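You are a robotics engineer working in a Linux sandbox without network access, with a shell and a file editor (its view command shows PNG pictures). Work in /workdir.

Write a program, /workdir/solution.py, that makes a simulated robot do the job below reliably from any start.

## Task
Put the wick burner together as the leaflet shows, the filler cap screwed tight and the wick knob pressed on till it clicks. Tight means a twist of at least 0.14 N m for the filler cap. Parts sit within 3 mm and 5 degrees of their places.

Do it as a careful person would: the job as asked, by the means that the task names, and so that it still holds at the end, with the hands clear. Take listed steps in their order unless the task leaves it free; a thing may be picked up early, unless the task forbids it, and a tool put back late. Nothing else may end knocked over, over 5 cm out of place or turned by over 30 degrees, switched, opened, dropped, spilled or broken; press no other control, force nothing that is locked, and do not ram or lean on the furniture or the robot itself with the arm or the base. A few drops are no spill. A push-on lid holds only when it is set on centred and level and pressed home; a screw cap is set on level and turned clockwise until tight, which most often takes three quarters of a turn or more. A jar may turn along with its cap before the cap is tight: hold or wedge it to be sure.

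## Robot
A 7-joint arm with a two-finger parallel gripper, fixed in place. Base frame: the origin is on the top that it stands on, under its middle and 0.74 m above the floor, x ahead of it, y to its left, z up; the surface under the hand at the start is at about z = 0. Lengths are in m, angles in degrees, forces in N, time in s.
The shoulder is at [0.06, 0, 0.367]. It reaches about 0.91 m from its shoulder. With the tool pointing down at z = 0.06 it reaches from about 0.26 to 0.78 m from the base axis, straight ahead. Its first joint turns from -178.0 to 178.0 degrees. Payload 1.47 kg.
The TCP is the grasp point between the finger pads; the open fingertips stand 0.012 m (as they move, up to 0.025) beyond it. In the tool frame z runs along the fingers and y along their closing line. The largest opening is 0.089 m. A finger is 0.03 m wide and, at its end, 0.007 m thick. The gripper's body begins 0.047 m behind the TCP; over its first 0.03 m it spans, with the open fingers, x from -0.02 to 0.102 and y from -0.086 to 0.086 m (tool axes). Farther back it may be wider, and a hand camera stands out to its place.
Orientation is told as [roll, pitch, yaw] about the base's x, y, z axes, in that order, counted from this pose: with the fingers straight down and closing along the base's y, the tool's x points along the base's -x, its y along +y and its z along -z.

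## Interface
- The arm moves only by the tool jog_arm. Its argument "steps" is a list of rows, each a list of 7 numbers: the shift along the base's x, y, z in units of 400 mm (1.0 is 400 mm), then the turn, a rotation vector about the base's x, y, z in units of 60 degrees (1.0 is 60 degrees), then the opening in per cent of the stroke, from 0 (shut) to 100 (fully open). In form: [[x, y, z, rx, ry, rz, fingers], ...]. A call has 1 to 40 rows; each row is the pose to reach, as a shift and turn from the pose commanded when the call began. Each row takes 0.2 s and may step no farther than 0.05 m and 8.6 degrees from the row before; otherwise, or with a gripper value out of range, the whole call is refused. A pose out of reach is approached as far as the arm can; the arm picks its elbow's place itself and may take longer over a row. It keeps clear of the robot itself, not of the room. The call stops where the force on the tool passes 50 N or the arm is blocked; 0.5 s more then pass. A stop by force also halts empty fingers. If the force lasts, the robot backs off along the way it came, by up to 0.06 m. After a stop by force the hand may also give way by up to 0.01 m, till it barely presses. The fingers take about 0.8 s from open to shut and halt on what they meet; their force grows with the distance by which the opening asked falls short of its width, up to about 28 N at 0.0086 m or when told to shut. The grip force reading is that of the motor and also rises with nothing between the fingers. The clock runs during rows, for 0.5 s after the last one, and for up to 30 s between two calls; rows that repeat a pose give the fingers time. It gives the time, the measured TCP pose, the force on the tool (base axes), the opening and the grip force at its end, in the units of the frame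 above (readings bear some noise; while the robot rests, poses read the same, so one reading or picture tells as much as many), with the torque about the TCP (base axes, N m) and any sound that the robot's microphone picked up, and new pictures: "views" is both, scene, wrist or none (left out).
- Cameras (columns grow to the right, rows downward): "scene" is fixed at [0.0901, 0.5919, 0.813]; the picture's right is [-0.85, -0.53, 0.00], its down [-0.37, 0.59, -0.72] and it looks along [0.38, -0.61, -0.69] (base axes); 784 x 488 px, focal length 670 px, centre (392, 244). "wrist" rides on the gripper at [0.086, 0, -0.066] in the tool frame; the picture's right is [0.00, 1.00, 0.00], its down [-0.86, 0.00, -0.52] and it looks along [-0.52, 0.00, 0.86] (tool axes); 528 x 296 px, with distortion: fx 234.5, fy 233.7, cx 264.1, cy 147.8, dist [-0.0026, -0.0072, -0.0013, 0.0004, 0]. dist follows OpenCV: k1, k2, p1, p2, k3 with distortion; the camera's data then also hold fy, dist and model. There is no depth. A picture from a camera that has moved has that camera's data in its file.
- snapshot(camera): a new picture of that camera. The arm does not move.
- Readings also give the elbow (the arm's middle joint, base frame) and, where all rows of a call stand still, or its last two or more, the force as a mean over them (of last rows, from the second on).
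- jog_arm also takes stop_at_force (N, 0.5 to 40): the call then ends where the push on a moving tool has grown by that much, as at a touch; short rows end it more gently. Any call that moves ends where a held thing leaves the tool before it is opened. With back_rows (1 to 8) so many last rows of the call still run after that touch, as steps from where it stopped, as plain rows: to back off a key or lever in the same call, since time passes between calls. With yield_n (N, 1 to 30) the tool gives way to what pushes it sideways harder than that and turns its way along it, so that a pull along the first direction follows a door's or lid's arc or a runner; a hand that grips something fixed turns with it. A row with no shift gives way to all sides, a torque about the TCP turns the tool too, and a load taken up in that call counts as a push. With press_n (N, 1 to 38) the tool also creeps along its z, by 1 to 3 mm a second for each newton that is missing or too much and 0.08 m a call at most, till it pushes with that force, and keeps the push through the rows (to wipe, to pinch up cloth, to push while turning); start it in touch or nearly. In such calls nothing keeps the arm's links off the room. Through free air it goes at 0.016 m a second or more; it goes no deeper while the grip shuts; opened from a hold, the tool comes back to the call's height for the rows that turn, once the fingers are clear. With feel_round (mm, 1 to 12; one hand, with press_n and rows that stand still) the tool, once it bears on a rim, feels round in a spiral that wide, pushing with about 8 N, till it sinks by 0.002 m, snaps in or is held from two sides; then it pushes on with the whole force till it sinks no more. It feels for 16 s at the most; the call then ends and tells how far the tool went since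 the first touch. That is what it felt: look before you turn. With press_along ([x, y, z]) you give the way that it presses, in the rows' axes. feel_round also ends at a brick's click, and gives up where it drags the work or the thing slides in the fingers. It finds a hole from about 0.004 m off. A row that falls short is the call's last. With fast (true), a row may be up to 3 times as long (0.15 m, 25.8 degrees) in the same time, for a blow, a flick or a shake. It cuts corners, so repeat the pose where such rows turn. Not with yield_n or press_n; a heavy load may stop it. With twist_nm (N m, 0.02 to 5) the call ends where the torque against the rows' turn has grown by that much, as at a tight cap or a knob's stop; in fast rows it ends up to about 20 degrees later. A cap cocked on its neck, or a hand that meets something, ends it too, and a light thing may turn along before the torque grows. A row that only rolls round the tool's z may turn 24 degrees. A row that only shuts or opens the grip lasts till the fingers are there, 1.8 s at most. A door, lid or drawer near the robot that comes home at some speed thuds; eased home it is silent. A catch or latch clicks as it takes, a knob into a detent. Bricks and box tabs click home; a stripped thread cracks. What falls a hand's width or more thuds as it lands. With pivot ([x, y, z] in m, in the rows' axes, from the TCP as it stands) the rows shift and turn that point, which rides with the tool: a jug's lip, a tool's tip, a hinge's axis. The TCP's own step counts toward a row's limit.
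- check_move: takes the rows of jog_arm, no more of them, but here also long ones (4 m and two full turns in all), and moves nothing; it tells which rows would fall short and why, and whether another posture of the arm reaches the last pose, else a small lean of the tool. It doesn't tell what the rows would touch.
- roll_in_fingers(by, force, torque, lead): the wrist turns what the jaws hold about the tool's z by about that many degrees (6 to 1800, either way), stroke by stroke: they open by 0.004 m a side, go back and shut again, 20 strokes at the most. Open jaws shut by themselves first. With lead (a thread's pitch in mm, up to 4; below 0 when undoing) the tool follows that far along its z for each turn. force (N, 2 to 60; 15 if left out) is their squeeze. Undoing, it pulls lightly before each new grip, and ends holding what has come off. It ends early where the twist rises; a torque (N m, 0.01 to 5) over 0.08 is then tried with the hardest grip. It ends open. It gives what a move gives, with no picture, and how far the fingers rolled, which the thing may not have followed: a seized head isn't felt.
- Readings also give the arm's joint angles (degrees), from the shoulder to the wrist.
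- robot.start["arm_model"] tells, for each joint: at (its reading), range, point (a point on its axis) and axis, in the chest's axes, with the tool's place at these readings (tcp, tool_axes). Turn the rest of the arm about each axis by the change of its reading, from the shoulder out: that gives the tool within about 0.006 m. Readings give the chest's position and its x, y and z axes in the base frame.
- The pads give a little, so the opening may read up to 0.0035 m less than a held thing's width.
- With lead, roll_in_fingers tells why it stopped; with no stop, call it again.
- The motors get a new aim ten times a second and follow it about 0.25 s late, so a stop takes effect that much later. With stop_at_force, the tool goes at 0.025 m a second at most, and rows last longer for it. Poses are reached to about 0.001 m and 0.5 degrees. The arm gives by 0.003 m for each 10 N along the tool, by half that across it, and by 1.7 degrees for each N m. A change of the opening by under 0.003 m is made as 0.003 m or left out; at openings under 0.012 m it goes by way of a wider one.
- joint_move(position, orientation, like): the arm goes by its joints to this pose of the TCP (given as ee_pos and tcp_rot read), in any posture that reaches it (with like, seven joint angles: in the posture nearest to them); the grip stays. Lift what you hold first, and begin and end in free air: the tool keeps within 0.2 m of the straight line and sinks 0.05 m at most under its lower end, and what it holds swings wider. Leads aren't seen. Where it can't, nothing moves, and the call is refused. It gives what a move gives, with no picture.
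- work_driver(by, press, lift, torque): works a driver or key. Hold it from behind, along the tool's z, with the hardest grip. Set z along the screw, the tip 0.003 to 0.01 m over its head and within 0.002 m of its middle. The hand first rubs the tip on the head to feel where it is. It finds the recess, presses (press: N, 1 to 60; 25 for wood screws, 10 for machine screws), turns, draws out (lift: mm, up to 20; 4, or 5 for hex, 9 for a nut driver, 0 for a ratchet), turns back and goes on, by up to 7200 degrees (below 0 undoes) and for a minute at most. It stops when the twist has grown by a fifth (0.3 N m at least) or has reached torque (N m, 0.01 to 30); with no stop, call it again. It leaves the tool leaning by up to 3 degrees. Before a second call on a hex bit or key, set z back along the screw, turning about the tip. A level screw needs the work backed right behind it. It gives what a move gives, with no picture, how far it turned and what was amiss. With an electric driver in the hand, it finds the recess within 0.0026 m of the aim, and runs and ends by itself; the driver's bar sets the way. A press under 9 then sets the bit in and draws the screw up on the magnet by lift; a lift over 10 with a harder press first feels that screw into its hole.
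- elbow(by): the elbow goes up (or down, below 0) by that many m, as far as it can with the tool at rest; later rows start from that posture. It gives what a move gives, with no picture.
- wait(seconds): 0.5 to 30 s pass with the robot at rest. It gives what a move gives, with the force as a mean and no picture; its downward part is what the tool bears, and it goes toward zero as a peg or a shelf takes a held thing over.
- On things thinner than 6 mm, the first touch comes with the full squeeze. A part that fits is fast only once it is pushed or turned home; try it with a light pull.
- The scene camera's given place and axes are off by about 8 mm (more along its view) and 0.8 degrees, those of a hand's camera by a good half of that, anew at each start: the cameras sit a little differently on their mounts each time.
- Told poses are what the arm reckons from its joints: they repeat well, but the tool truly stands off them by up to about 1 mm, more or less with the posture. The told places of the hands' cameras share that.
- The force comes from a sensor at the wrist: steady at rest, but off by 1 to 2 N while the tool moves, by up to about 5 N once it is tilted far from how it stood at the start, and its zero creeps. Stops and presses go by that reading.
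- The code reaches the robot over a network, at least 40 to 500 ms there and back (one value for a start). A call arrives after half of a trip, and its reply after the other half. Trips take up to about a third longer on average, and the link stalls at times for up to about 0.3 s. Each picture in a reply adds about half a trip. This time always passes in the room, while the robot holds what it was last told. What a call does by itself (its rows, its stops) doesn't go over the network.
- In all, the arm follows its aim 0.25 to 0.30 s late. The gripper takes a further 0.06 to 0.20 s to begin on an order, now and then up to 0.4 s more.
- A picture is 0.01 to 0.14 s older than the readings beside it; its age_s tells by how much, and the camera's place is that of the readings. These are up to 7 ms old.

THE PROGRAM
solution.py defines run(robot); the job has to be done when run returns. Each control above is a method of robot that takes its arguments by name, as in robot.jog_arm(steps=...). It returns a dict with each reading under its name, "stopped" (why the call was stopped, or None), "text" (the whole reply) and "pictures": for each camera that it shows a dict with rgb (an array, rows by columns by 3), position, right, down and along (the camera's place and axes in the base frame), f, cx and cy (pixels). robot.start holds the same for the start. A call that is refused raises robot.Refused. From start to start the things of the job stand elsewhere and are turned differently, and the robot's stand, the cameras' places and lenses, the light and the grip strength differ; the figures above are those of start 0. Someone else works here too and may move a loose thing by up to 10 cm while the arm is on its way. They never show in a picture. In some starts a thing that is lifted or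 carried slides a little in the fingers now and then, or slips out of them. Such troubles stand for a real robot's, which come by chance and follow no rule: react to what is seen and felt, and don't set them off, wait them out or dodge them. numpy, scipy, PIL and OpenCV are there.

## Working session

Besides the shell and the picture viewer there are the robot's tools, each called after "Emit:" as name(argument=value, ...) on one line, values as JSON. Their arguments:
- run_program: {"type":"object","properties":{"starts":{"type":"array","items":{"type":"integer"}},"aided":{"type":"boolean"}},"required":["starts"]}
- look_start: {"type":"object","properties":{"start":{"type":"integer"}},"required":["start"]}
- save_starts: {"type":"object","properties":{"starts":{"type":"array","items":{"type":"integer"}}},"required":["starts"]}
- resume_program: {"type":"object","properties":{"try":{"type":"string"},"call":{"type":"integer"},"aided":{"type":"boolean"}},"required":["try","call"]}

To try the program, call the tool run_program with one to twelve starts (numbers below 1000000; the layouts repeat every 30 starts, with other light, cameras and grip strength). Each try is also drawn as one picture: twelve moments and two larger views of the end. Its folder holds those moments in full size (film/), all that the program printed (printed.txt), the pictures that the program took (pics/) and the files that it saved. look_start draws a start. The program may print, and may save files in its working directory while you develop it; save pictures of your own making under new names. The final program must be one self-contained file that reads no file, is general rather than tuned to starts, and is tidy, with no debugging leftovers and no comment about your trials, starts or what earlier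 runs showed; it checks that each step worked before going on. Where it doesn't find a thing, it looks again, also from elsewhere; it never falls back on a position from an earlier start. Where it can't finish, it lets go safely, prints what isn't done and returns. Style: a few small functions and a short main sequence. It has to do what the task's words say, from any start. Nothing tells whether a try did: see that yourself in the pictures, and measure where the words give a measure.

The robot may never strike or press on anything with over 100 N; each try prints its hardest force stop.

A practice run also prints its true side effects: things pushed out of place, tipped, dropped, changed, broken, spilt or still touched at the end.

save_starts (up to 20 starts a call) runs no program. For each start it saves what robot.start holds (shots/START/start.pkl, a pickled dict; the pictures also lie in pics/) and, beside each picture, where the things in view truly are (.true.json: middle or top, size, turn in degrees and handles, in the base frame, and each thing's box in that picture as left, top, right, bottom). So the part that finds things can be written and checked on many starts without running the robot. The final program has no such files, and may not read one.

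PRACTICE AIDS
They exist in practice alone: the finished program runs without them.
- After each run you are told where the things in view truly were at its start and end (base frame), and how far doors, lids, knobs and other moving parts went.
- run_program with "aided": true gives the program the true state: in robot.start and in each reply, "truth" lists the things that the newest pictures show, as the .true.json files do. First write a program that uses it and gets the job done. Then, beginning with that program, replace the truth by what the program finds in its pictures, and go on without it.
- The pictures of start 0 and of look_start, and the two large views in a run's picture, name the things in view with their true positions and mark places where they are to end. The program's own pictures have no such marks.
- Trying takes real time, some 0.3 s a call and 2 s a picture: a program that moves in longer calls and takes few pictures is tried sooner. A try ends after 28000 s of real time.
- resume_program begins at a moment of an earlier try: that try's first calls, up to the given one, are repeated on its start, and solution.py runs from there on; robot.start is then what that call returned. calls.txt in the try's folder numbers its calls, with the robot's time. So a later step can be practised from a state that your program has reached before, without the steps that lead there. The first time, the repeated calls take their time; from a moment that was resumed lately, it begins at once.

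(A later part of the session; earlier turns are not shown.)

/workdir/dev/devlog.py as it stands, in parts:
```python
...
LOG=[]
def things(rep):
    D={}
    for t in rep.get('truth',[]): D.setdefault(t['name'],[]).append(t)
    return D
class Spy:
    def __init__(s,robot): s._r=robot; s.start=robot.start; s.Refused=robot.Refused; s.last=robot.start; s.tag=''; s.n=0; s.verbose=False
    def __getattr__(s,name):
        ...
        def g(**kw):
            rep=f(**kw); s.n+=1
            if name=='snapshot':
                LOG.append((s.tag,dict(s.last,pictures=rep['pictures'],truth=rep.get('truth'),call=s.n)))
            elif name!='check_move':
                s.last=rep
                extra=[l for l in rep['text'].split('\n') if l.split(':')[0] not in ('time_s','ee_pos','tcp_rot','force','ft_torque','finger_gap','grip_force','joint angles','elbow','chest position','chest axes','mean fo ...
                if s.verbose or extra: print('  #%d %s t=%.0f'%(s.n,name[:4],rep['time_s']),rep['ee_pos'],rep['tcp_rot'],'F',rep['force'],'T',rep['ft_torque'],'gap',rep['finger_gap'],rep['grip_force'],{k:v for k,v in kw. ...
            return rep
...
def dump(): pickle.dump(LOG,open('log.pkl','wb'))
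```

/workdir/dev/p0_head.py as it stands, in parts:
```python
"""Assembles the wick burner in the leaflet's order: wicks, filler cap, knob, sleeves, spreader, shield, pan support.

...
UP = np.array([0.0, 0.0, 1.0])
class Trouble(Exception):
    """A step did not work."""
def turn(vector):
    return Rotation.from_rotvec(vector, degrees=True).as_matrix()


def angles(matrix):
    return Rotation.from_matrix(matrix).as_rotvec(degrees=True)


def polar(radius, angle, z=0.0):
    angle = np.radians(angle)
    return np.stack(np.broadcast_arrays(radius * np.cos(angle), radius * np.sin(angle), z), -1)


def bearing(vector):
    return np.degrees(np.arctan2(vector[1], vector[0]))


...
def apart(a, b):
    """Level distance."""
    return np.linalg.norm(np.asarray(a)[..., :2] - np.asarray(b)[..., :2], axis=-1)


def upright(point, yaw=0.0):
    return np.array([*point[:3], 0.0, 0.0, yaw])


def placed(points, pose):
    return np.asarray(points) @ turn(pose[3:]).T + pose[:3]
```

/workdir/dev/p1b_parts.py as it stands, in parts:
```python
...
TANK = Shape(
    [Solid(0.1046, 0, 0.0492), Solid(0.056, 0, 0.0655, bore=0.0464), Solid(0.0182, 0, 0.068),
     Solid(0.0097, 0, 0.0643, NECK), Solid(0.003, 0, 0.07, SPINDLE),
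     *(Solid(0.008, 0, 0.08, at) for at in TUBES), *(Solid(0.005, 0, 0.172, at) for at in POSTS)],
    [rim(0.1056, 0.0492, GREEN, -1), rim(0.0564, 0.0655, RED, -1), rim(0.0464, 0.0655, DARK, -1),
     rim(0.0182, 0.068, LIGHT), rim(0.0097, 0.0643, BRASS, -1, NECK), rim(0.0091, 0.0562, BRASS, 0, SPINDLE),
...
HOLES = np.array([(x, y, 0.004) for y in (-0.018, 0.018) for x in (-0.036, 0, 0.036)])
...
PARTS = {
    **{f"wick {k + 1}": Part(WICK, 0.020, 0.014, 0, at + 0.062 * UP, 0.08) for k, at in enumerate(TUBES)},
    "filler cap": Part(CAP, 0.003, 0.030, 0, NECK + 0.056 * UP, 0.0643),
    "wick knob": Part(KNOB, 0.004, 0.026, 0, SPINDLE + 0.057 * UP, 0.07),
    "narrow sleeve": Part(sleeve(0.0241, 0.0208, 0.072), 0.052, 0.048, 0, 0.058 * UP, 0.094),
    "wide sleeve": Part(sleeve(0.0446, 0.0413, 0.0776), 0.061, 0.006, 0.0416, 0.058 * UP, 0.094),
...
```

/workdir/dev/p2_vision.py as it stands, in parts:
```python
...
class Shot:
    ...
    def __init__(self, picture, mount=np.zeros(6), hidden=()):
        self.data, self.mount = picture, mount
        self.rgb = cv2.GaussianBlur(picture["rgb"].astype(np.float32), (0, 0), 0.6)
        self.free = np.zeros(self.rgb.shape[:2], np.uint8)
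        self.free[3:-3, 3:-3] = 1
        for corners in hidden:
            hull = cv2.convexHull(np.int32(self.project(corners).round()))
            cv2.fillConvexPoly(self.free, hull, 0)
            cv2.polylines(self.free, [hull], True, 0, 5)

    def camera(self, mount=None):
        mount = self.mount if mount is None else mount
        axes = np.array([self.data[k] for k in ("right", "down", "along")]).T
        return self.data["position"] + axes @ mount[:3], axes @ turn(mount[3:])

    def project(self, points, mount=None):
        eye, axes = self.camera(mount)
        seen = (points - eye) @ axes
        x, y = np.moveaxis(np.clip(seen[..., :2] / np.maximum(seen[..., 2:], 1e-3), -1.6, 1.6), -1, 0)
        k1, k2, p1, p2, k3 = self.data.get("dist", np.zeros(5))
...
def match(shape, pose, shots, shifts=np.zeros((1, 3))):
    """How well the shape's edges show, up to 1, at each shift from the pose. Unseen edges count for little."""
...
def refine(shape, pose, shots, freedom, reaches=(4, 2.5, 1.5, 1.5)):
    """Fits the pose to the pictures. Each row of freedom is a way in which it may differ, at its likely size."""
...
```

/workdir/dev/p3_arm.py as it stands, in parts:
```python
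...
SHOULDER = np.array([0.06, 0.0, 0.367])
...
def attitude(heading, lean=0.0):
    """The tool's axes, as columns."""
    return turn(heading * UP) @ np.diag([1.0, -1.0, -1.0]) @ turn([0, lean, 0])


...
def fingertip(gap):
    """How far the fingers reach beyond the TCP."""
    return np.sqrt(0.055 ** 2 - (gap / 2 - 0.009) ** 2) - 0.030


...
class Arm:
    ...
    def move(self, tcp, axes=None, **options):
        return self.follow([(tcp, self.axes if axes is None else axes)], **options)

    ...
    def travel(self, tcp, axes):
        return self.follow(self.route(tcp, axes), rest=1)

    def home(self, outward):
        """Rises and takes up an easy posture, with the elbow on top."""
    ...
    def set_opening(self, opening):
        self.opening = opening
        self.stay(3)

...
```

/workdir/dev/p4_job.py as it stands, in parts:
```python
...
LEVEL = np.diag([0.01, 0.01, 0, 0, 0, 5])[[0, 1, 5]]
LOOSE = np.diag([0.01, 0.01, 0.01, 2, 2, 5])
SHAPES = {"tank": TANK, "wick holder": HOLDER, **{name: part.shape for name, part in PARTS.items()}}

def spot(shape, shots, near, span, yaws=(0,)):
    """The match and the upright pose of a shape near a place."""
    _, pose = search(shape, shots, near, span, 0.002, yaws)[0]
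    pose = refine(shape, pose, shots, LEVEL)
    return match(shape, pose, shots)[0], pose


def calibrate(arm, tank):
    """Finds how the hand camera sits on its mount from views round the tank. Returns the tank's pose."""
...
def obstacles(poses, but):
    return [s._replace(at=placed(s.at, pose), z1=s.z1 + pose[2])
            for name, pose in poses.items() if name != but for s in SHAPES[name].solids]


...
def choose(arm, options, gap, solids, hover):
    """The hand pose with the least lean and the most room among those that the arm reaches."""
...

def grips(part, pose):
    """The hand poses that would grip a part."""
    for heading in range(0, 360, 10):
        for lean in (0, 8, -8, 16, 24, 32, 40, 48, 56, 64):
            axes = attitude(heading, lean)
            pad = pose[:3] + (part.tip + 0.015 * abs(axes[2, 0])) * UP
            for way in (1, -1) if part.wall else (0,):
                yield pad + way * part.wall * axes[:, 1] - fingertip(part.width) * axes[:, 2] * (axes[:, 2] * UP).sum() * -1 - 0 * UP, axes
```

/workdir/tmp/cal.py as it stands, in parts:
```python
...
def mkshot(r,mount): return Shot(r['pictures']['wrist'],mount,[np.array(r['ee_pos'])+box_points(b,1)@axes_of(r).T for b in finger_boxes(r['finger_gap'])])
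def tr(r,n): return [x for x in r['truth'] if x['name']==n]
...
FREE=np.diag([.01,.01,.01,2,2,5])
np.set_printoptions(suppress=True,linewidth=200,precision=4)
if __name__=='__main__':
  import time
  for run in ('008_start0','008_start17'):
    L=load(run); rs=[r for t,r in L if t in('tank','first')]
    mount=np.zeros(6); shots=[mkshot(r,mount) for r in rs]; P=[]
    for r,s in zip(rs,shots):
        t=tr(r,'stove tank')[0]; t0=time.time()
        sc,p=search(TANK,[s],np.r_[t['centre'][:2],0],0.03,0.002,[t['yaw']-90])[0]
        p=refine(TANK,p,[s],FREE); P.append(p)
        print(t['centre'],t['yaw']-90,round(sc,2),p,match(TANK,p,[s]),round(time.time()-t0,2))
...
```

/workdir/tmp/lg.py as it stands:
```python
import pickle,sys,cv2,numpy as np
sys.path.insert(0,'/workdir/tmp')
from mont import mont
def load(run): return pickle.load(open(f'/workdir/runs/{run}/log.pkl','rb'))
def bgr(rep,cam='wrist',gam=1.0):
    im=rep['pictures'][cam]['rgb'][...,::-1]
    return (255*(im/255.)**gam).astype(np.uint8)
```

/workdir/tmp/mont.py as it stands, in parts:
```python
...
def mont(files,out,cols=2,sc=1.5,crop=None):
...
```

```bash
cd /workdir; python - <<'E'
s=open('dev/p4_job.py').read()
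i=s.index('def grips(')
s=s[:i]+'''def grips(part, pose):
    """The hand poses that would grip a part."""
    for heading in range(0, 360, 10):
        for lean in (0, 8, -8, 16, 24, 32, 40, 48, 56, 64):
            axes, slope = attitude(heading, lean), np.sin(np.radians(lean))
            ends = pose[:3] + polar(0.012 * slope, heading, part.tip + 0.015 * abs(slope))
            for way in (1, -1) if part.wall else (0,):
                yield ends + way * part.wall * axes[:, 1] - fingertip(part.width) * axes[:, 2], axes


def in_hand(arm, pose):
    """A pose in the tool frame."""
    return np.r_[(pose[:3] - arm.tcp) @ arm.axes, angles(arm.axes.T @ turn(pose[3:]))]


def carried(arm, hold):
    """The pose in the base frame of what the hand holds."""
    return np.r_[arm.tcp + arm.axes @ hold[:3], angles(arm.axes @ turn(hold[3:]))]


def hand_for(hold, pose):
    """The hand pose that puts what it holds at a pose."""
    axes = turn(pose[3:]) @ turn(hold[3:]).T
    return pose[:3] - axes @ hold[:3], axes


# ---------------------------------------------------------------- the steps

HOVER = 0.08


def pick(arm, poses, name):
    """Grips and lifts a part. Returns its pose in the hand."""
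    part = PARTS[name]
    arm.opening = part.width + 0.010
    for _ in range(3):
        expected = poses[name]
        tcp, axes = choose(arm, grips(part, expected), arm.opening, obstacles(poses, name), HOVER)
        arm.travel(tcp + HOVER * UP, axes)
        arm.robot.tag = name + " look" #DBG
        score, poses[name] = spot(part.shape, [arm.shot()], expected, 0.012, [expected[5]])
        report(arm, name, poses[name], "look %.2f" % score) #DBG
        if apart(poses[name], expected) < 0.008:
            break
    tcp = tcp + poses[name][:3] - expected[:3]
    arm.move(tcp + 0.035 * UP, axes)
    if not arm.move(tcp, axes, pace=0.004, rest=1, stop_at_force=4):
        raise Trouble("the fingers met something")
    hold = in_hand(arm, poses[name])
    hold[1] = np.sign(hold[1]) * part.wall
    arm.set_opening(0)
    print("   gap", arm.gap, arm.reply["force"]) #DBG
    if abs(arm.gap - part.width) > 0.004:
        raise Trouble("the grip missed")
    arm.move(tcp + 0.03 * UP, axes, pace=0.008)
    arm.move(tcp + HOVER * UP, axes)
    return hold


def look_at_hold(arm, part, hold, shot):
    x, z = arm.axes[:, 0], arm.axes[:, 2]
    freedom = np.array([[*0.002 * x, 0, 0, 0], [*0.001 * z, 0, 0, 0], [*0.0005 * arm.axes[:, 1], 0, 0, 0]])
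    pose = refine(part.shape, carried(arm, hold), [shot], freedom)
    return match(part.shape, pose, [shot])[0], in_hand(arm, pose)


def seat_of(part, tank, yaw):
    return upright(placed(part.seat, tank), tank[5] + yaw)


def place(arm, poses, name, hold):
    part = PARTS[name]
    yaws = range(0, 360, 120 if name == "pan support" else 6)
    options = [hand_for(hold, seat_of(part, poses["tank"], yaw)) for yaw in yaws]
    rise = part.entry - part.seat[2]
    tcp, axes = choose(arm, options, part.width + 0.006, obstacles(poses, name), rise + HOVER)
    yaw = next(yaw for yaw, option in zip(yaws, options) if option[0] is tcp)
    arm.travel(tcp + (rise + HOVER) * UP, axes)
    for height in (HOVER, 0.012):
        tcp, axes = hand_for(hold, seat_of(part, poses["tank"], yaw))
        arm.move(tcp + (rise + height) * UP, axes, pace=0.015, rest=1)
        arm.robot.tag = name + " held" #DBG
        shot = arm.shot()
        score, new = look_at_hold(arm, part, hold, shot)
        print("   hold %.2f" % score, (new - hold)[:3] * 1e3, "F", arm.reply["force"], arm.reply["ft_torque"]) #DBG
        report(arm, name, carried(arm, hold), "by grip") #DBG
        report(arm, name, carried(arm, new), "by sight") #DBG
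        shot.hide(part.shape, carried(arm, new))
        tank = refine(TANK, poses["tank"], [shot], LEVEL)
        print("   tank %.2f" % match(TANK, tank, [shot])[0], (tank - poses["tank"]) * [1e3, 1e3, 1e3, 1, 1, 1]) #DBG
    tcp, axes = hand_for(hold, seat_of(part, poses["tank"], yaw))
    arm.move(tcp + (rise + 0.003) * UP, axes, pace=0.004, rest=1)
    arm.robot.verbose = True #DBG
    arm.move(tcp - 0.008 * UP, axes, pace=0.001, stop_at_force=4)
    print("   foot at", carried(arm, hold)[2], "seat", part.seat[2]) #DBG
    report(arm, name, carried(arm, hold), "seated") #DBG
    poses[name] = seat_of(part, poses["tank"], yaw)


def release(arm, part):
    arm.set_opening(part.width + 0.006)
    arm.robot.verbose = False #DBG
    arm.move(arm.tcp + 0.03 * UP, pace=0.008)
    arm.move(arm.tcp + HOVER * UP)


'''
open('dev/p4_job.py','w').write(s)
s=open('dev/p2_vision.py').read()
s=s.replace('''        for corners in hidden:
            hull = cv2.convexHull(np.int32(self.project(corners).round()))
            cv2.fillConvexPoly(self.free, hull, 0)
            cv2.polylines(self.free, [hull], True, 0, 5)
''','''        for corners in hidden:
            self.mask(corners)

    def mask(self, corners):
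        hull = cv2.convexHull(np.int32(self.project(corners).round()))
        cv2.fillConvexPoly(self.free, hull, 0)
        cv2.polylines(self.free, [hull], True, 0, 5)

    def hide(self, shape, pose):
        """Masks what a thing covers."""
        for s in shape.solids:
            for sector in np.arange(0, 360, 15)[:, None] + [0, 15]:
                self.mask(placed(s.at + np.vstack([polar(r, sector, z) for r in (s.bore, s.r) for z in (s.z0, s.z1)]), pose))
''')
open('dev/p2_vision.py','w').write(s)
s=open('dev/devlog.py').read()
s+='''
np.set_printoptions(suppress=True,linewidth=200,precision=4)
TRUE={'tank':'stove tank','narrow sleeve':'narrow burner sleeve','wide sleeve':'wide burner sleeve',**{f'wick {k}':'stove wick' for k in range(1,7)}}
def report(arm,name,pose,what):
    rep=arm.robot.seen
    ts=[t for t in rep.get('truth') or [] if t['name']==TRUE.get(name,name)]
    if not ts: print('   ',name,what,pose); return
    t=min(ts,key=lambda t:apart(t['centre'],pose))
    print('   ',name,what,pose[:3],'true-est mm',((np.r_[t['centre'][:2],t['foot_top_z'][0]]-pose[:3])*1e3).round(1),'tilt',t['tilt'],'yaw',t['yaw'],pose[3:].round(1))
'''
s=s.replace("s.last=robot.start;","s.last=s.seen=robot.start;").replace("            if name=='snapshot':\n","            if name=='snapshot':\n                s.seen=rep\n")
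open('dev/devlog.py','w').write(s)
E
cat > dev/e6.py <<'E'
def truth_poses(rep):
    T=things(rep); poses={}
    for n in SHAPES:
        if n[:5]=='wick ' and n[5].isdigit(): continue
        t=T[TRUE.get(n,n)][0]; poses[n]=upright([*t['centre'][:2],0],t['yaw']+{'tank':-90,'pan support':30}.get(n,0))
    for k,h in enumerate(HOLES): poses[f'wick {k+1}']=upright(placed(h,poses['wick holder']))
    return poses
def run(robot):
    robot=Spy(robot); arm=Arm(robot); poses=truth_poses(robot.start); LOG.append(('start',robot.start))
    try:
        az=bearing(poses['tank'][:3]-SHOULDER); arm.home(az); robot.tag='tank'
        poses['tank']=calibrate(arm,poses['tank'])
        for name in list(PARTS)[:6]:
            print('==',name,arm.reply['time_s'])
            hold=pick(arm,poses,name); place(arm,poses,name,hold); release(arm,PARTS[name])
            robot.tag=name+' done'; arm.shot(); report(arm,name,poses[name],'done')
        arm.home(az)
    finally: dump()
E
cat > build.sh <<'E'
#!/bin/sh
cd /workdir; cat dev/p0_head.py dev/p1_shapes.py dev/p1b_parts.py dev/p2_vision.py dev/p3_arm.py dev/p4_job.py dev/devlog.py dev/$1.py > solution.py; python -m pyflakes solution.py 2>/dev/null; python -c "exec(open('/workdir/solution.py').read())"
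E
chmod +x build.sh; ./build.sh e6
```

```text
(no output)
```

Emit:
run_program(starts=[0], aided=true)

```text
start 0: the program ran to its end; ended at 233 s after 138 calls; force stops 0; side effects: none; picture: runs/009_start0/film.png
truly, at the start (base frame, m): stove tank middle [0.501, -0.11, 0.086], turned 171.0 degrees; stove wick middle [0.367, 0.105, 0.025], turned -174.0 degrees; stove wick middle [0.331, 0.101, 0.025], turned -174.0 degrees; stove wick middle [0.295, 0.097, 0.025], turned -174.0 degrees; stove wick middle [0.371, 0.069, 0.025], turned -174.0 degrees; stove wick middle [0.335, 0.065, 0.025], turned -174.0 degrees; stove wick middle [0.299, 0.061, 0.025], turned -174.0 degrees; narrow burner sleeve middle [0.647, 0.085, 0.036], turned -175.0 degrees; flame spreader middle [0.733, 0.088, 0.012], turned -157.0 degrees; wide burner sleeve middle [0.687, -0.095, 0.039], turned -179.0 degrees; wind shield middle [0.258, -0.111, 0.049], turned 175.0 degrees; pan support middle [0.851, -0.244, 0.013], turned 164.0 degrees; filler cap middle [0.822, 0.021, 0.009], turned -162.0 degrees; wick knob middle [0.205, 0.031, 0.011], turned -149.0 degrees; wick holder middle [0.333, 0.083, 0.011], turned -174.0 degrees
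truly, at the end (base frame, m): stove tank middle [0.501, -0.11, 0.086], turned 171.0 degrees; stove wick middle [0.489, -0.079, 0.081], turned 147.0 degrees; stove wick middle [0.469, -0.104, 0.081], turned 153.0 degrees; stove wick middle [0.48, -0.135, 0.081], turned 131.0 degrees; stove wick middle [0.513, -0.14, 0.081], turned -165.0 degrees; stove wick middle [0.534, -0.115, 0.081], turned 165.0 degrees; stove wick middle [0.522, -0.084, 0.081], turned 170.0 degrees; narrow burner sleeve middle [0.647, 0.085, 0.036], turned -175.0 degrees; flame spreader middle [0.733, 0.088, 0.012], turned -157.0 degrees; wide burner sleeve middle [0.687, -0.095, 0.039], turned -179.0 degrees; wind shield middle [0.258, -0.111, 0.049], turned 175.0 degrees; pan support middle [0.851, -0.244, 0.013], turned 164.0 degrees; filler cap middle [0.822, 0.021, 0.009], turned -162.0 degrees; wick knob middle [0.205, 0.031, 0.011], turned -149.0 degrees; leaflet middle [0.359, -0.372, 0.133], turned 173.0 degrees; wick holder middle [0.333, 0.083, 0.011], turned -174.0 degrees

    wick 5 by sight [ 0.53   -0.1148  0.0894] true-est mm [ 4.  -0.2  2.6] tilt 1 yaw 165.0 [  0.   -0.  -21.4]
   tank 0.69 [ 0.0019 -0.2877  0.      0.      0.     -0.0791]
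  #112 jog_ t=191 [0.5329, -0.1151, 0.1049] [-0.1, 0.1, 168.6] F [-0.1, 0.2, 0.4] T [-0.01, -0.01, -0.01] gap 0.0136 27.6 {'stop_at_force': 4} ["stopped in row 26: the force on the tool changed by as much as was asked; the commanded pose now lies on the row's line, as far along as the tool got"]
   foot at 0.05999971643988713 seat 0.062
    wick 5 seated [ 0.5333 -0.1151  0.06  ] true-est mm [ 0.7  0.1 32. ] tilt 1 yaw 165.0 [  0.   -0.  -21.4]
  #113 jog_ t=193 [0.533, -0.1151, 0.1049] [-0.1, 0.1, 168.6] F [0.0, 0.1, 0.2] T [-0.01, 0.0, 0.0] gap 0.0204 0.0  
    wick 5 done [ 0.5336 -0.1149  0.062 ] true-est mm [ 0.4 -0.1 -2. ] tilt 0 yaw 165.0 [  0.    0.  338.7]
== wick 6 195.6
   chose #0 of 198 heading 10 (outward 14) lean 0 room 3.0
    wick 6 look 0.72 [0.2989 0.0609 0.004 ] true-est mm [0.1 0.1 0. ] tilt 0 yaw -174.0 [0. 0. 0.]
   gap 0.0136 [0.2, 0.1, 0.3]
   chose #0 of 29 heading -5 (outward -10) lean -0 room 2.0
   hold 0.51 [-3.1375  0.2978  2.3823] F [0.1, 0.0, 0.3] [-0.03, 0.02, 0.01]
    wick 6 by grip [ 0.5224 -0.0836  0.1604] true-est mm [-0.4 -0.4 -0.4] tilt 0 yaw 171.0 [  0.2  -0.1 -15.3]
    wick 6 by sight [ 0.5192 -0.0836  0.158 ] true-est mm [ 2.8 -0.4  2. ] tilt 0 yaw 171.0 [  0.2  -0.1 -15.3]
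   tank 0.49 [-0.252   0.2181  0.      0.      0.     -0.0511]
   hold 0.36 [-4.2077  0.5946  3.6171] F [0.2, 0.0, 0.2] [0.0, 0.02, 0.02]
    wick 6 by grip [ 0.5209 -0.0847  0.0912] true-est mm [ 0.1  0.7 -0.2] tilt 0 yaw 171.0 [ -0.1  -0.1 -15.3]
    wick 6 by sight [ 0.5167 -0.085   0.0876] true-est mm [4.3 1.  3.4] tilt 0 yaw 171.0 [ -0.1  -0.1 -15.3]
   tank 0.50 [-0.3454 -0.2427  0.      0.      0.     -0.1989]
  #132 jog_ t=226 [0.5222, -0.084, 0.1048] [0.2, -0.1, 174.2] F [0.1, 0.1, 0.5] T [0.0, 0.03, 0.01] gap 0.0136 28.5 {'stop_at_force': 4} ["stopped in row 27: the force on the tool changed by as much as was asked; the commanded pose now lies on the row's line, as far along as the tool got"]
   foot at 0.05990074035707839 seat 0.062
    wick 6 seated [ 0.522  -0.0841  0.0599] true-est mm [-1.   0.1 31.1] tilt 0 yaw 171.0 [ -0.1  -0.1 -15.8]
  #133 jog_ t=227 [0.5223, -0.0841, 0.1047] [0.2, -0.1, 174.2] F [0.2, 0.2, 0.1] T [-0.03, 0.02, 0.01] gap 0.0204 0.0  
    wick 6 done [ 0.522 -0.084  0.062] true-est mm [ 0.  0. -2.] tilt 0 yaw 170.0 [  0.    0.  344.7]
```

```bash
cd /workdir; head -40 runs/009_start0/printed.txt | cut -c1-220; python - <<'E'
__name__='x'
exec(open('/workdir/tmp/cal.py').read())
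L=load('009_start0'); 
ims=[bgr(r,gam=.75)[100:296,164:364] for t,r in L if t in('wick 1 look','wick 1 held','wick 1 done','wick 6 look','wick 6 held','wick 6 done')]
mont(ims,'tmp/a.png',4,2.4)
E
```

```text
calibrated 5 [ 0.501  -0.1096 80.6524 -0.0017 -0.0001 -0.0019 -0.214  -0.0569 -0.0826] 0.714461629472936
== wick 1 34.3
   chose #0 of 225 heading 20 (outward 19) lean 0 room 3.0
    wick 1 look 0.72 [0.3665 0.1041 0.004 ] true-est mm [0.5 0.9 0. ] tilt 0 yaw -174.0 [0.  0.  0.1]
   gap 0.0133 [0.2, 0.0, 0.4]
   chose #0 of 24 heading -19 (outward -10) lean -0 room 2.0
   hold 0.43 [-2.0751  0.5407  1.5771] F [0.3, 0.0, 0.1] [0.0, 0.04, 0.0]
    wick 1 by grip [ 0.4897 -0.0781  0.1601] true-est mm [ 0.3  0.1 -0.1] tilt 0 yaw 147.0 [  0.1   0.1 -39.5]
    wick 1 by sight [ 0.4876 -0.0779  0.1585] true-est mm [ 2.4 -0.1  1.5] tilt 0 yaw 147.0 [  0.1   0.1 -39.5]
   tank 0.87 [-0.2784 -0.2857  0.      0.      0.     -0.1604]
   hold 0.34 [-3.8016 -0.0089  3.425 ] F [-0.2, 0.0, 0.1] [-0.01, -0.03, 0.02]
    wick 1 by grip [ 0.4893 -0.0789  0.0923] true-est mm [ 0.7 -0.1 -0.3] tilt 1 yaw 147.0 [ -0.3  -0.2 -39. ]
    wick 1 by sight [ 0.4857 -0.0777  0.0889] true-est mm [ 4.3 -1.3  3.1] tilt 1 yaw 147.0 [ -0.3  -0.2 -39. ]
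   tank 0.87 [-0.423  -0.3388  0.      0.      0.     -0.0056]
  #32 jog_ t=65 [0.4895, -0.079, 0.1052] [-0.2, -0.2, 160.5] F [-0.5, 0.0, 0.7] T [-0.01, 0.06, 0.0] gap 0.0133 27.6 {'stop_at_force': 4} ["stopped in row 26: the force on the tool changed by as much as was asked; the co
   foot at 0.06060055627892232 seat 0.062
    wick 1 seated [ 0.4893 -0.0788  0.0606] true-est mm [ 0.7 -0.2 31.4] tilt 1 yaw 147.0 [  0.3   0.1 -39.5]
  #33 jog_ t=67 [0.49, -0.0789, 0.1054] [-0.3, -0.2, 160.5] F [0.3, 0.3, 0.4] T [-0.04, 0.05, -0.01] gap 0.0201 0.1  
    wick 1 done [ 0.4894 -0.0787  0.062 ] true-est mm [-0.4 -0.3 -2. ] tilt 0 yaw 147.0 [  0.    0.  320.7]
== wick 2 69.3
   chose #0 of 217 heading 20 (outward 20) lean 0 room 3.0
    wick 2 look 0.65 [0.3307 0.1004 0.004 ] true-est mm [0.3 0.6 0. ] tilt 0 yaw -174.0 [0.  0.  0.2]
   gap 0.0133 [0.0, 0.0, 0.1]
   chose #0 of 26 heading -13 (outward -15) lean 0 room 2.4
   hold 0.49 [-5.1437  0.9493  4.9085] F [0.0, -0.1, 0.1] [0.0, 0.01, 0.0]
    wick 2 by grip [ 0.4684 -0.104   0.1593] true-est mm [ 0.6 -0.  -0.3] tilt 1 yaw 153.0 [ -0.    0.1 -33.1]
    wick 2 by sight [ 0.4632 -0.1037  0.1544] true-est mm [ 5.8 -0.3  4.6] tilt 1 yaw 153.0 [ -0.    0.1 -33.1]
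   tank 0.80 [-0.2574 -0.046   0.      0.      0.     -0.0732]
   hold 0.58 [-2.0728  1.469   2.4032] F [0.1, 0.0, -0.1] [0.01, 0.03, 0.02]
    wick 2 by grip [ 0.4684 -0.1049  0.093 ] true-est mm [-0.4 -0.1 -0. ] tilt 1 yaw 152.0 [  0.   -0.5 -33.6]
    wick 2 by sight [ 0.4661 -0.1058  0.0906] true-est mm [1.9 0.8 2.4] tilt 1 yaw 152.0 [  0.   -0.5 -33.6]
   tank 0.80 [-0.3555 -0.7133  0.      0.      0.     -0.0469]
  #52 jog_ t=97 [0.4681, -0.1042, 0.1051] [-0.3, 0.1, 166.9] F [0.0, -0.2, 0.4] T [0.01, 0.01, 0.02] gap 0.0133 27.9 {'stop_at_force': 4} ["stopped in row 25: the force on the tool changed by as much as was asked; the co
   foot at 0.05970378095736929 seat 0.062
    wick 2 seated [ 0.4681 -0.1039  0.0597] true-est mm [-0.1 -1.1 33.3] tilt 1 yaw 152.0 [ -0.    0.2 -33.1]
  #53 jog_ t=98 [0.4681, -0.1041, 0.105] [-0.3, 0.1, 166.9] F [0.1, 0.0, 0.2] T [-0.01, 0.02, 0.01] gap 0.0201 0.2  
    wick 2 done [ 0.4685 -0.1042  0.062 ] true-est mm [ 0.5  0.2 -2. ] tilt 0 yaw 153.0 [  0.    0.  326.7]
== wick 3 101.1
   chose #0 of 212 heading 20 (outward 22) lean 0 room 3.0
    wick 3 look 0.68 [0.2949 0.0967 0.004 ] true-est mm [0.1 0.3 0. ] tilt 0 yaw -174.0 [0. 0. 0.]
```

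View /workdir/tmp/a.png

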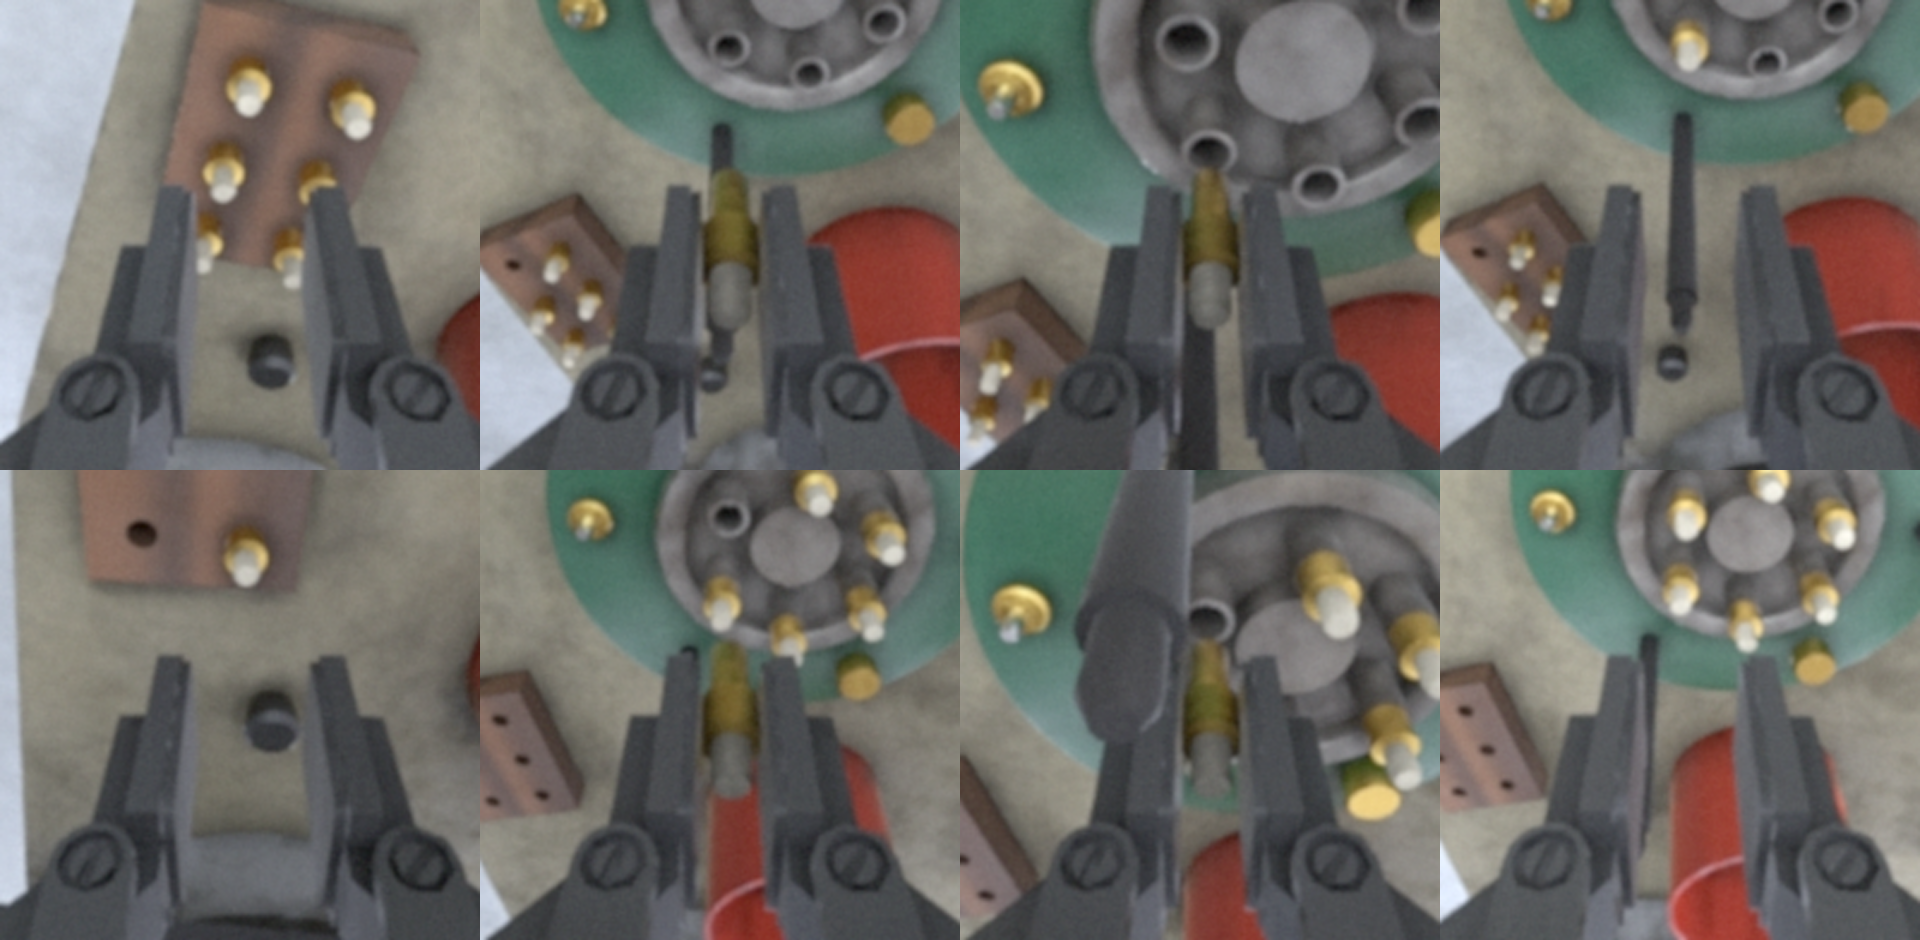

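```bash
cd /workdir; sed -i 's/at + 0.062 \* UP, 0.08)/at + 0.06 * UP, 0.08)/' dev/p1b_parts.py; python - <<'E'
s=open('/workdir/dev/e6.py').read()
open('/workdir/dev/devlog.py','a').write(s[:s.index('def run(')])
E
cat > dev/e7.py <<'E'
def run(robot):
    robot=Spy(robot); arm=Arm(robot); poses=truth_poses(robot.start); LOG.append(('start',robot.start))
    try:
        az=bearing(poses['tank'][:3]-SHOULDER); arm.home(az); robot.tag='tank'
        poses['tank']=calibrate(arm,poses['tank'])
        for name in ('filler cap','wick knob'):
            arm.home(az)
            print('==',name,arm.reply['time_s'])
            hold=pick(arm,poses,name); place(arm,poses,name,hold); 
            robot.tag=name+' seated'; arm.shot(); report(arm,name,poses[name],'seated')
            release(arm,PARTS[name])
            robot.tag=name+' done'; arm.shot(); report(arm,name,poses[name],'done')
        arm.home(az)
    finally: dump()
E
./build.sh e7
```

```text
(no output)
```

Emit:
run_program(starts=[0], aided=true)

```text
start 0: the program ran to its end; ended at 114 s after 66 calls; force stops 0; side effects: none; picture: runs/010_start0/film.png
truly, at the start (base frame, m): stove tank middle [0.501, -0.11, 0.086], turned 171.0 degrees; stove wick middle [0.367, 0.105, 0.025], turned -174.0 degrees; stove wick middle [0.331, 0.101, 0.025], turned -174.0 degrees; stove wick middle [0.295, 0.097, 0.025], turned -174.0 degrees; stove wick middle [0.371, 0.069, 0.025], turned -174.0 degrees; stove wick middle [0.335, 0.065, 0.025], turned -174.0 degrees; stove wick middle [0.299, 0.061, 0.025], turned -174.0 degrees; narrow burner sleeve middle [0.647, 0.085, 0.036], turned -175.0 degrees; flame spreader middle [0.733, 0.088, 0.012], turned -157.0 degrees; wide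 burner sleeve middle [0.687, -0.095, 0.039], turned -179.0 degrees; wind shield middle [0.258, -0.111, 0.049], turned 175.0 degrees; pan support middle [0.851, -0.244, 0.013], turned 164.0 degrees; filler cap middle [0.822, 0.021, 0.009], turned -162.0 degrees; wick knob middle [0.205, 0.031, 0.011], turned -149.0 degrees; wick holder middle [0.333, 0.083, 0.011], turned -174.0 degrees
truly, at the end (base frame, m): stove tank middle [0.5, -0.109, 0.086], turned 171.0 degrees; stove wick middle [0.367, 0.105, 0.025], turned -174.0 degrees; stove wick middle [0.331, 0.101, 0.025], turned -174.0 degrees; stove wick middle [0.295, 0.097, 0.025], turned -174.0 degrees; stove wick middle [0.371, 0.069, 0.025], turned -174.0 degrees; stove wick middle [0.335, 0.065, 0.025], turned -174.0 degrees; stove wick middle [0.299, 0.061, 0.025], turned -174.0 degrees; narrow burner sleeve middle [0.647, 0.085, 0.036], turned -175.0 degrees; flame spreader middle [0.733, 0.088, 0.012], turned -157.0 degrees; wide burner sleeve middle [0.687, -0.095, 0.039], turned -179.0 degrees; wind shield middle [0.258, -0.111, 0.049], turned 175.0 degrees; pan support middle [0.851, -0.244, 0.013], turned 164.0 degrees; filler cap middle [0.42, -0.14, 0.068], turned -159.0 degrees; wick knob middle [0.551, -0.035, 0.063], turned -168.0 degrees; leaflet middle [0.359, -0.372, 0.133], turned 173.0 degrees; wick holder middle [0.333, 0.083, 0.011], turned -174.0 degrees
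6 {'stop_at_force': 4} ["stopped in row 10: the force on the tool changed by as much as was asked; the commanded pose now lies on the row's line, as far along as the tool got"]
   foot at 0.05871907900168813 seat 0.056
    filler cap seated [ 0.4206 -0.1399  0.0587] true-est mm [-0.6  0.9 17.3] tilt 0 yaw -159.0 [   0.5    0.2 -159.4]
    filler cap seated [ 0.4206 -0.1398  0.056 ] true-est mm [-0.6 -0.2  3. ] tilt 0 yaw -159.0 [  0.    0.  200.6]
  #36 jog_ t=69 [0.4168, -0.1402, 0.0892] [-0.2, 16.2, -177.5] F [0.2, -0.2, 0.1] T [0.03, 0.04, 0.02] gap 0.036 0.0  
    filler cap done [ 0.4206 -0.1398  0.056 ] true-est mm [-0.6 -0.2  3. ] tilt 0 yaw -159.0 [  0.    0.  200.6]
== wick knob 75.6
   chose #0 of 60 heading 250 (outward 31) lean 16 room 20.0
    wick knob look 0.88 [0.2057 0.0325 0.    ] true-est mm [-0.7 -1.5  0. ] tilt 0 yaw -149.0 [  -0.   -0. -149.]
   gap 0.0257 [-0.3, -0.8, -0.1]
   chose #0 of 31 heading -6 (outward -2) lean 16 room 6.9
   hold 0.75 [ 0.6331 -0.0472  0.2671] F [0.0, 0.0, 0.1] [-0.01, 0.02, 0.02]
    wick knob by grip [ 0.5151 -0.024   0.1503] true-est mm [ 1.9 -0.  -0.3] tilt 0 yaw -45.0 [ -0.3   0.2 -45.3]
    wick knob by sight [ 0.5158 -0.024   0.1502] true-est mm [ 1.2 -0.  -0.2] tilt 0 yaw -45.0 [ -0.3   0.2 -45.3]
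   tank 0.89 [-1.19    0.5405  0.      0.      0.     -0.1874]
   hold 0.73 [0.7542 0.2222 0.466 ] F [0.2, -0.2, -0.1] [0.02, 0.04, 0.01]
    wick knob by grip [ 0.5146 -0.0246  0.0822] true-est mm [ 2.4 -0.4 -0.2] tilt 0 yaw -45.0 [  0.1   0.  -45.8]
    wick knob by sight [ 0.5154 -0.0249  0.082 ] true-est mm [ 1.6 -0.1  0. ] tilt 0 yaw -45.0 [  0.1   0.  -45.8]
   tank 0.90 [-0.662   0.4783  0.      0.      0.     -0.0286]
  #59 jog_ t=105 [0.512, -0.0245, 0.1012] [0.0, 16.0, 173.9] F [0.1, -0.1, 0.5] T [0.01, 0.05, 0.01] gap 0.0257 27.6 {'stop_at_force': 4} ["stopped in row 7: the force on the tool changed by as much as was asked; the commanded pose now lies on the row's line, as far along as the tool got"]
   foot at 0.06970083978851338 seat 0.057
    wick knob seated [ 0.515  -0.0248  0.0697] true-est mm [ 2.  -0.2 12.3] tilt 0 yaw -45.0 [  0.1   0.  -45.2]
    wick knob seated [ 0.515  -0.0246  0.057 ] true-est mm [ 2.  -0.4 12. ] tilt 0 yaw -45.0 [  0.    0.  314.6]
  #61 jog_ t=106 [0.5121, -0.0244, 0.1012] [0.0, 16.0, 173.9] F [0.4, -0.2, 0.3] T [0.03, 0.06, 0.01] gap 0.0316 0.1  
    wick knob done [ 0.515  -0.0246  0.057 ] true-est mm [ 36.  -10.4  -5. ] tilt 180 yaw -168.0 [  0.    0.  314.6]
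```

```bash
cd /workdir; cat runs/010_start0/printed.txt | cut -c1-250
```

```text
calibrated 5 [ 0.501  -0.1095 80.6416 -0.0017 -0.0001 -0.0018 -0.2108 -0.0433 -0.0712] 0.7126669503447403
== filler cap 40.0
   chose #0 of 61 heading 0 (outward 2) lean 16 room 20.0
    filler cap look 0.85 [0.8222 0.0212 0.    ] true-est mm [-0.2 -0.2  0. ] tilt 0 yaw -162.0 [  -0.   -0. -162.]
   gap 0.0308 [0.2, 0.2, 0.6]
   chose #0 of 28 heading 3 (outward -27) lean 16 room 8.3
   hold 0.75 [-2.5863  0.0754  4.2288] F [-0.1, 0.0, -0.1] [-0.01, -0.01, 0.01]
    filler cap by grip [ 0.4211 -0.1396  0.1443] true-est mm [-1.1  0.6 -0.3] tilt 0 yaw -159.0 [  -0.1    0.  -159.4]
    filler cap by sight [ 0.4197 -0.1398  0.1395] true-est mm [0.3 0.8 4.5] tilt 0 yaw -159.0 [  -0.1    0.  -159.4]
   tank 0.88 [-0.2123 -0.9518  0.      0.      0.     -0.0665]
   hold 0.58 [ 0.733   0.4088 -0.2484] F [0.0, -0.1, -0.1] [0.0, 0.01, 0.01]
    filler cap by grip [ 0.4205 -0.1392  0.0763] true-est mm [-0.5  0.2 -0.3] tilt 0 yaw -159.0 [  -0.3    0.  -159.4]
    filler cap by sight [ 0.4212 -0.1396  0.0767] true-est mm [-1.2  0.6 -0.7] tilt 0 yaw -159.0 [  -0.3    0.  -159.4]
   tank 0.84 [-0.2835 -1.268   0.      0.      0.     -0.0614]
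  #34 jog_ t=68 [0.4169, -0.1402, 0.0892] [-0.2, 16.2, -177.5] F [-0.3, -0.2, 0.8] T [0.0, 0.05, 0.02] gap 0.0308 27.6 {'stop_at_force': 4} ["stopped in row 10: the force on the tool changed by as much as was asked; the commanded pose now lies on the
   foot at 0.05871907900168813 seat 0.056
    filler cap seated [ 0.4206 -0.1399  0.0587] true-est mm [-0.6  0.9 17.3] tilt 0 yaw -159.0 [   0.5    0.2 -159.4]
    filler cap seated [ 0.4206 -0.1398  0.056 ] true-est mm [-0.6 -0.2  3. ] tilt 0 yaw -159.0 [  0.    0.  200.6]
  #36 jog_ t=69 [0.4168, -0.1402, 0.0892] [-0.2, 16.2, -177.5] F [0.2, -0.2, 0.1] T [0.03, 0.04, 0.02] gap 0.036 0.0  
    filler cap done [ 0.4206 -0.1398  0.056 ] true-est mm [-0.6 -0.2  3. ] tilt 0 yaw -159.0 [  0.    0.  200.6]
== wick knob 75.6
   chose #0 of 60 heading 250 (outward 31) lean 16 room 20.0
    wick knob look 0.88 [0.2057 0.0325 0.    ] true-est mm [-0.7 -1.5  0. ] tilt 0 yaw -149.0 [  -0.   -0. -149.]
   gap 0.0257 [-0.3, -0.8, -0.1]
   chose #0 of 31 heading -6 (outward -2) lean 16 room 6.9
   hold 0.75 [ 0.6331 -0.0472  0.2671] F [0.0, 0.0, 0.1] [-0.01, 0.02, 0.02]
    wick knob by grip [ 0.5151 -0.024   0.1503] true-est mm [ 1.9 -0.  -0.3] tilt 0 yaw -45.0 [ -0.3   0.2 -45.3]
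    wick knob by sight [ 0.5158 -0.024   0.1502] true-est mm [ 1.2 -0.  -0.2] tilt 0 yaw -45.0 [ -0.3   0.2 -45.3]
   tank 0.89 [-1.19    0.5405  0.      0.      0.     -0.1874]
   hold 0.73 [0.7542 0.2222 0.466 ] F [0.2, -0.2, -0.1] [0.02, 0.04, 0.01]
    wick knob by grip [ 0.5146 -0.0246  0.0822] true-est mm [ 2.4 -0.4 -0.2] tilt 0 yaw -45.0 [  0.1   0.  -45.8]
    wick knob by sight [ 0.5154 -0.0249  0.082 ] true-est mm [ 1.6 -0.1  0. ] tilt 0 yaw -45.0 [  0.1   0.  -45.8]
   tank 0.90 [-0.662   0.4783  0.      0.      0.     -0.0286]
  #59 jog_ t=105 [0.512, -0.0245, 0.1012] [0.0, 16.0, 173.9] F [0.1, -0.1, 0.5] T [0.01, 0.05, 0.01] gap 0.0257 27.6 {'stop_at_force': 4} ["stopped in row 7: the force on the tool changed by as much as was asked; the commanded pose now lies on the ro
   foot at 0.06970083978851338 seat 0.057
    wick knob seated [ 0.515  -0.0248  0.0697] true-est mm [ 2.  -0.2 12.3] tilt 0 yaw -45.0 [  0.1   0.  -45.2]
    wick knob seated [ 0.515  -0.0246  0.057 ] true-est mm [ 2.  -0.4 12. ] tilt 0 yaw -45.0 [  0.    0.  314.6]
  #61 jog_ t=106 [0.5121, -0.0244, 0.1012] [0.0, 16.0, 173.9] F [0.4, -0.2, 0.3] T [0.03, 0.06, 0.01] gap 0.0316 0.1  
    wick knob done [ 0.515  -0.0246  0.057 ] true-est mm [ 36.  -10.4  -5. ] tilt 180 yaw -168.0 [  0.    0.  314.6]
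```

```bash
cd /workdir; python - <<'E'
__name__='x'
exec(open('/workdir/tmp/cal.py').read())
m0=np.array([-0.0017,-0.0001,-0.0019,-0.21,-0.05,-0.08])
ims=[]
def crop(r,name,half=30,sc=8):
    s=mkshot(r,m0); t=tr(r,name)[0]; c=s.project(np.array(t['centre'])).round().astype(int); c=np.clip(c,half,[528-half,296-half])
    return cv2.resize(bgr(r,gam=.55)[c[1]-half:c[1]+half,c[0]-half:c[0]+half],(380,380),interpolation=cv2.INTER_CUBIC)
for run in ('006_start0','008_start0','010_start0'):
    for t,r in load(run):
        if 'knob' in t: ims.append(crop(r,'wick knob',45 if 'held' in t or 'seated' in t else 24))
for run in ('008_start0','010_start0'):
    for t,r in load(run):
        if 'cap' in t: ims.append(crop(r,'filler cap',45 if 'held' in t or 'seated' in t else 24))
mont(ims,'tmp/a.png',5,1)
E
```

```text
(no output)
```

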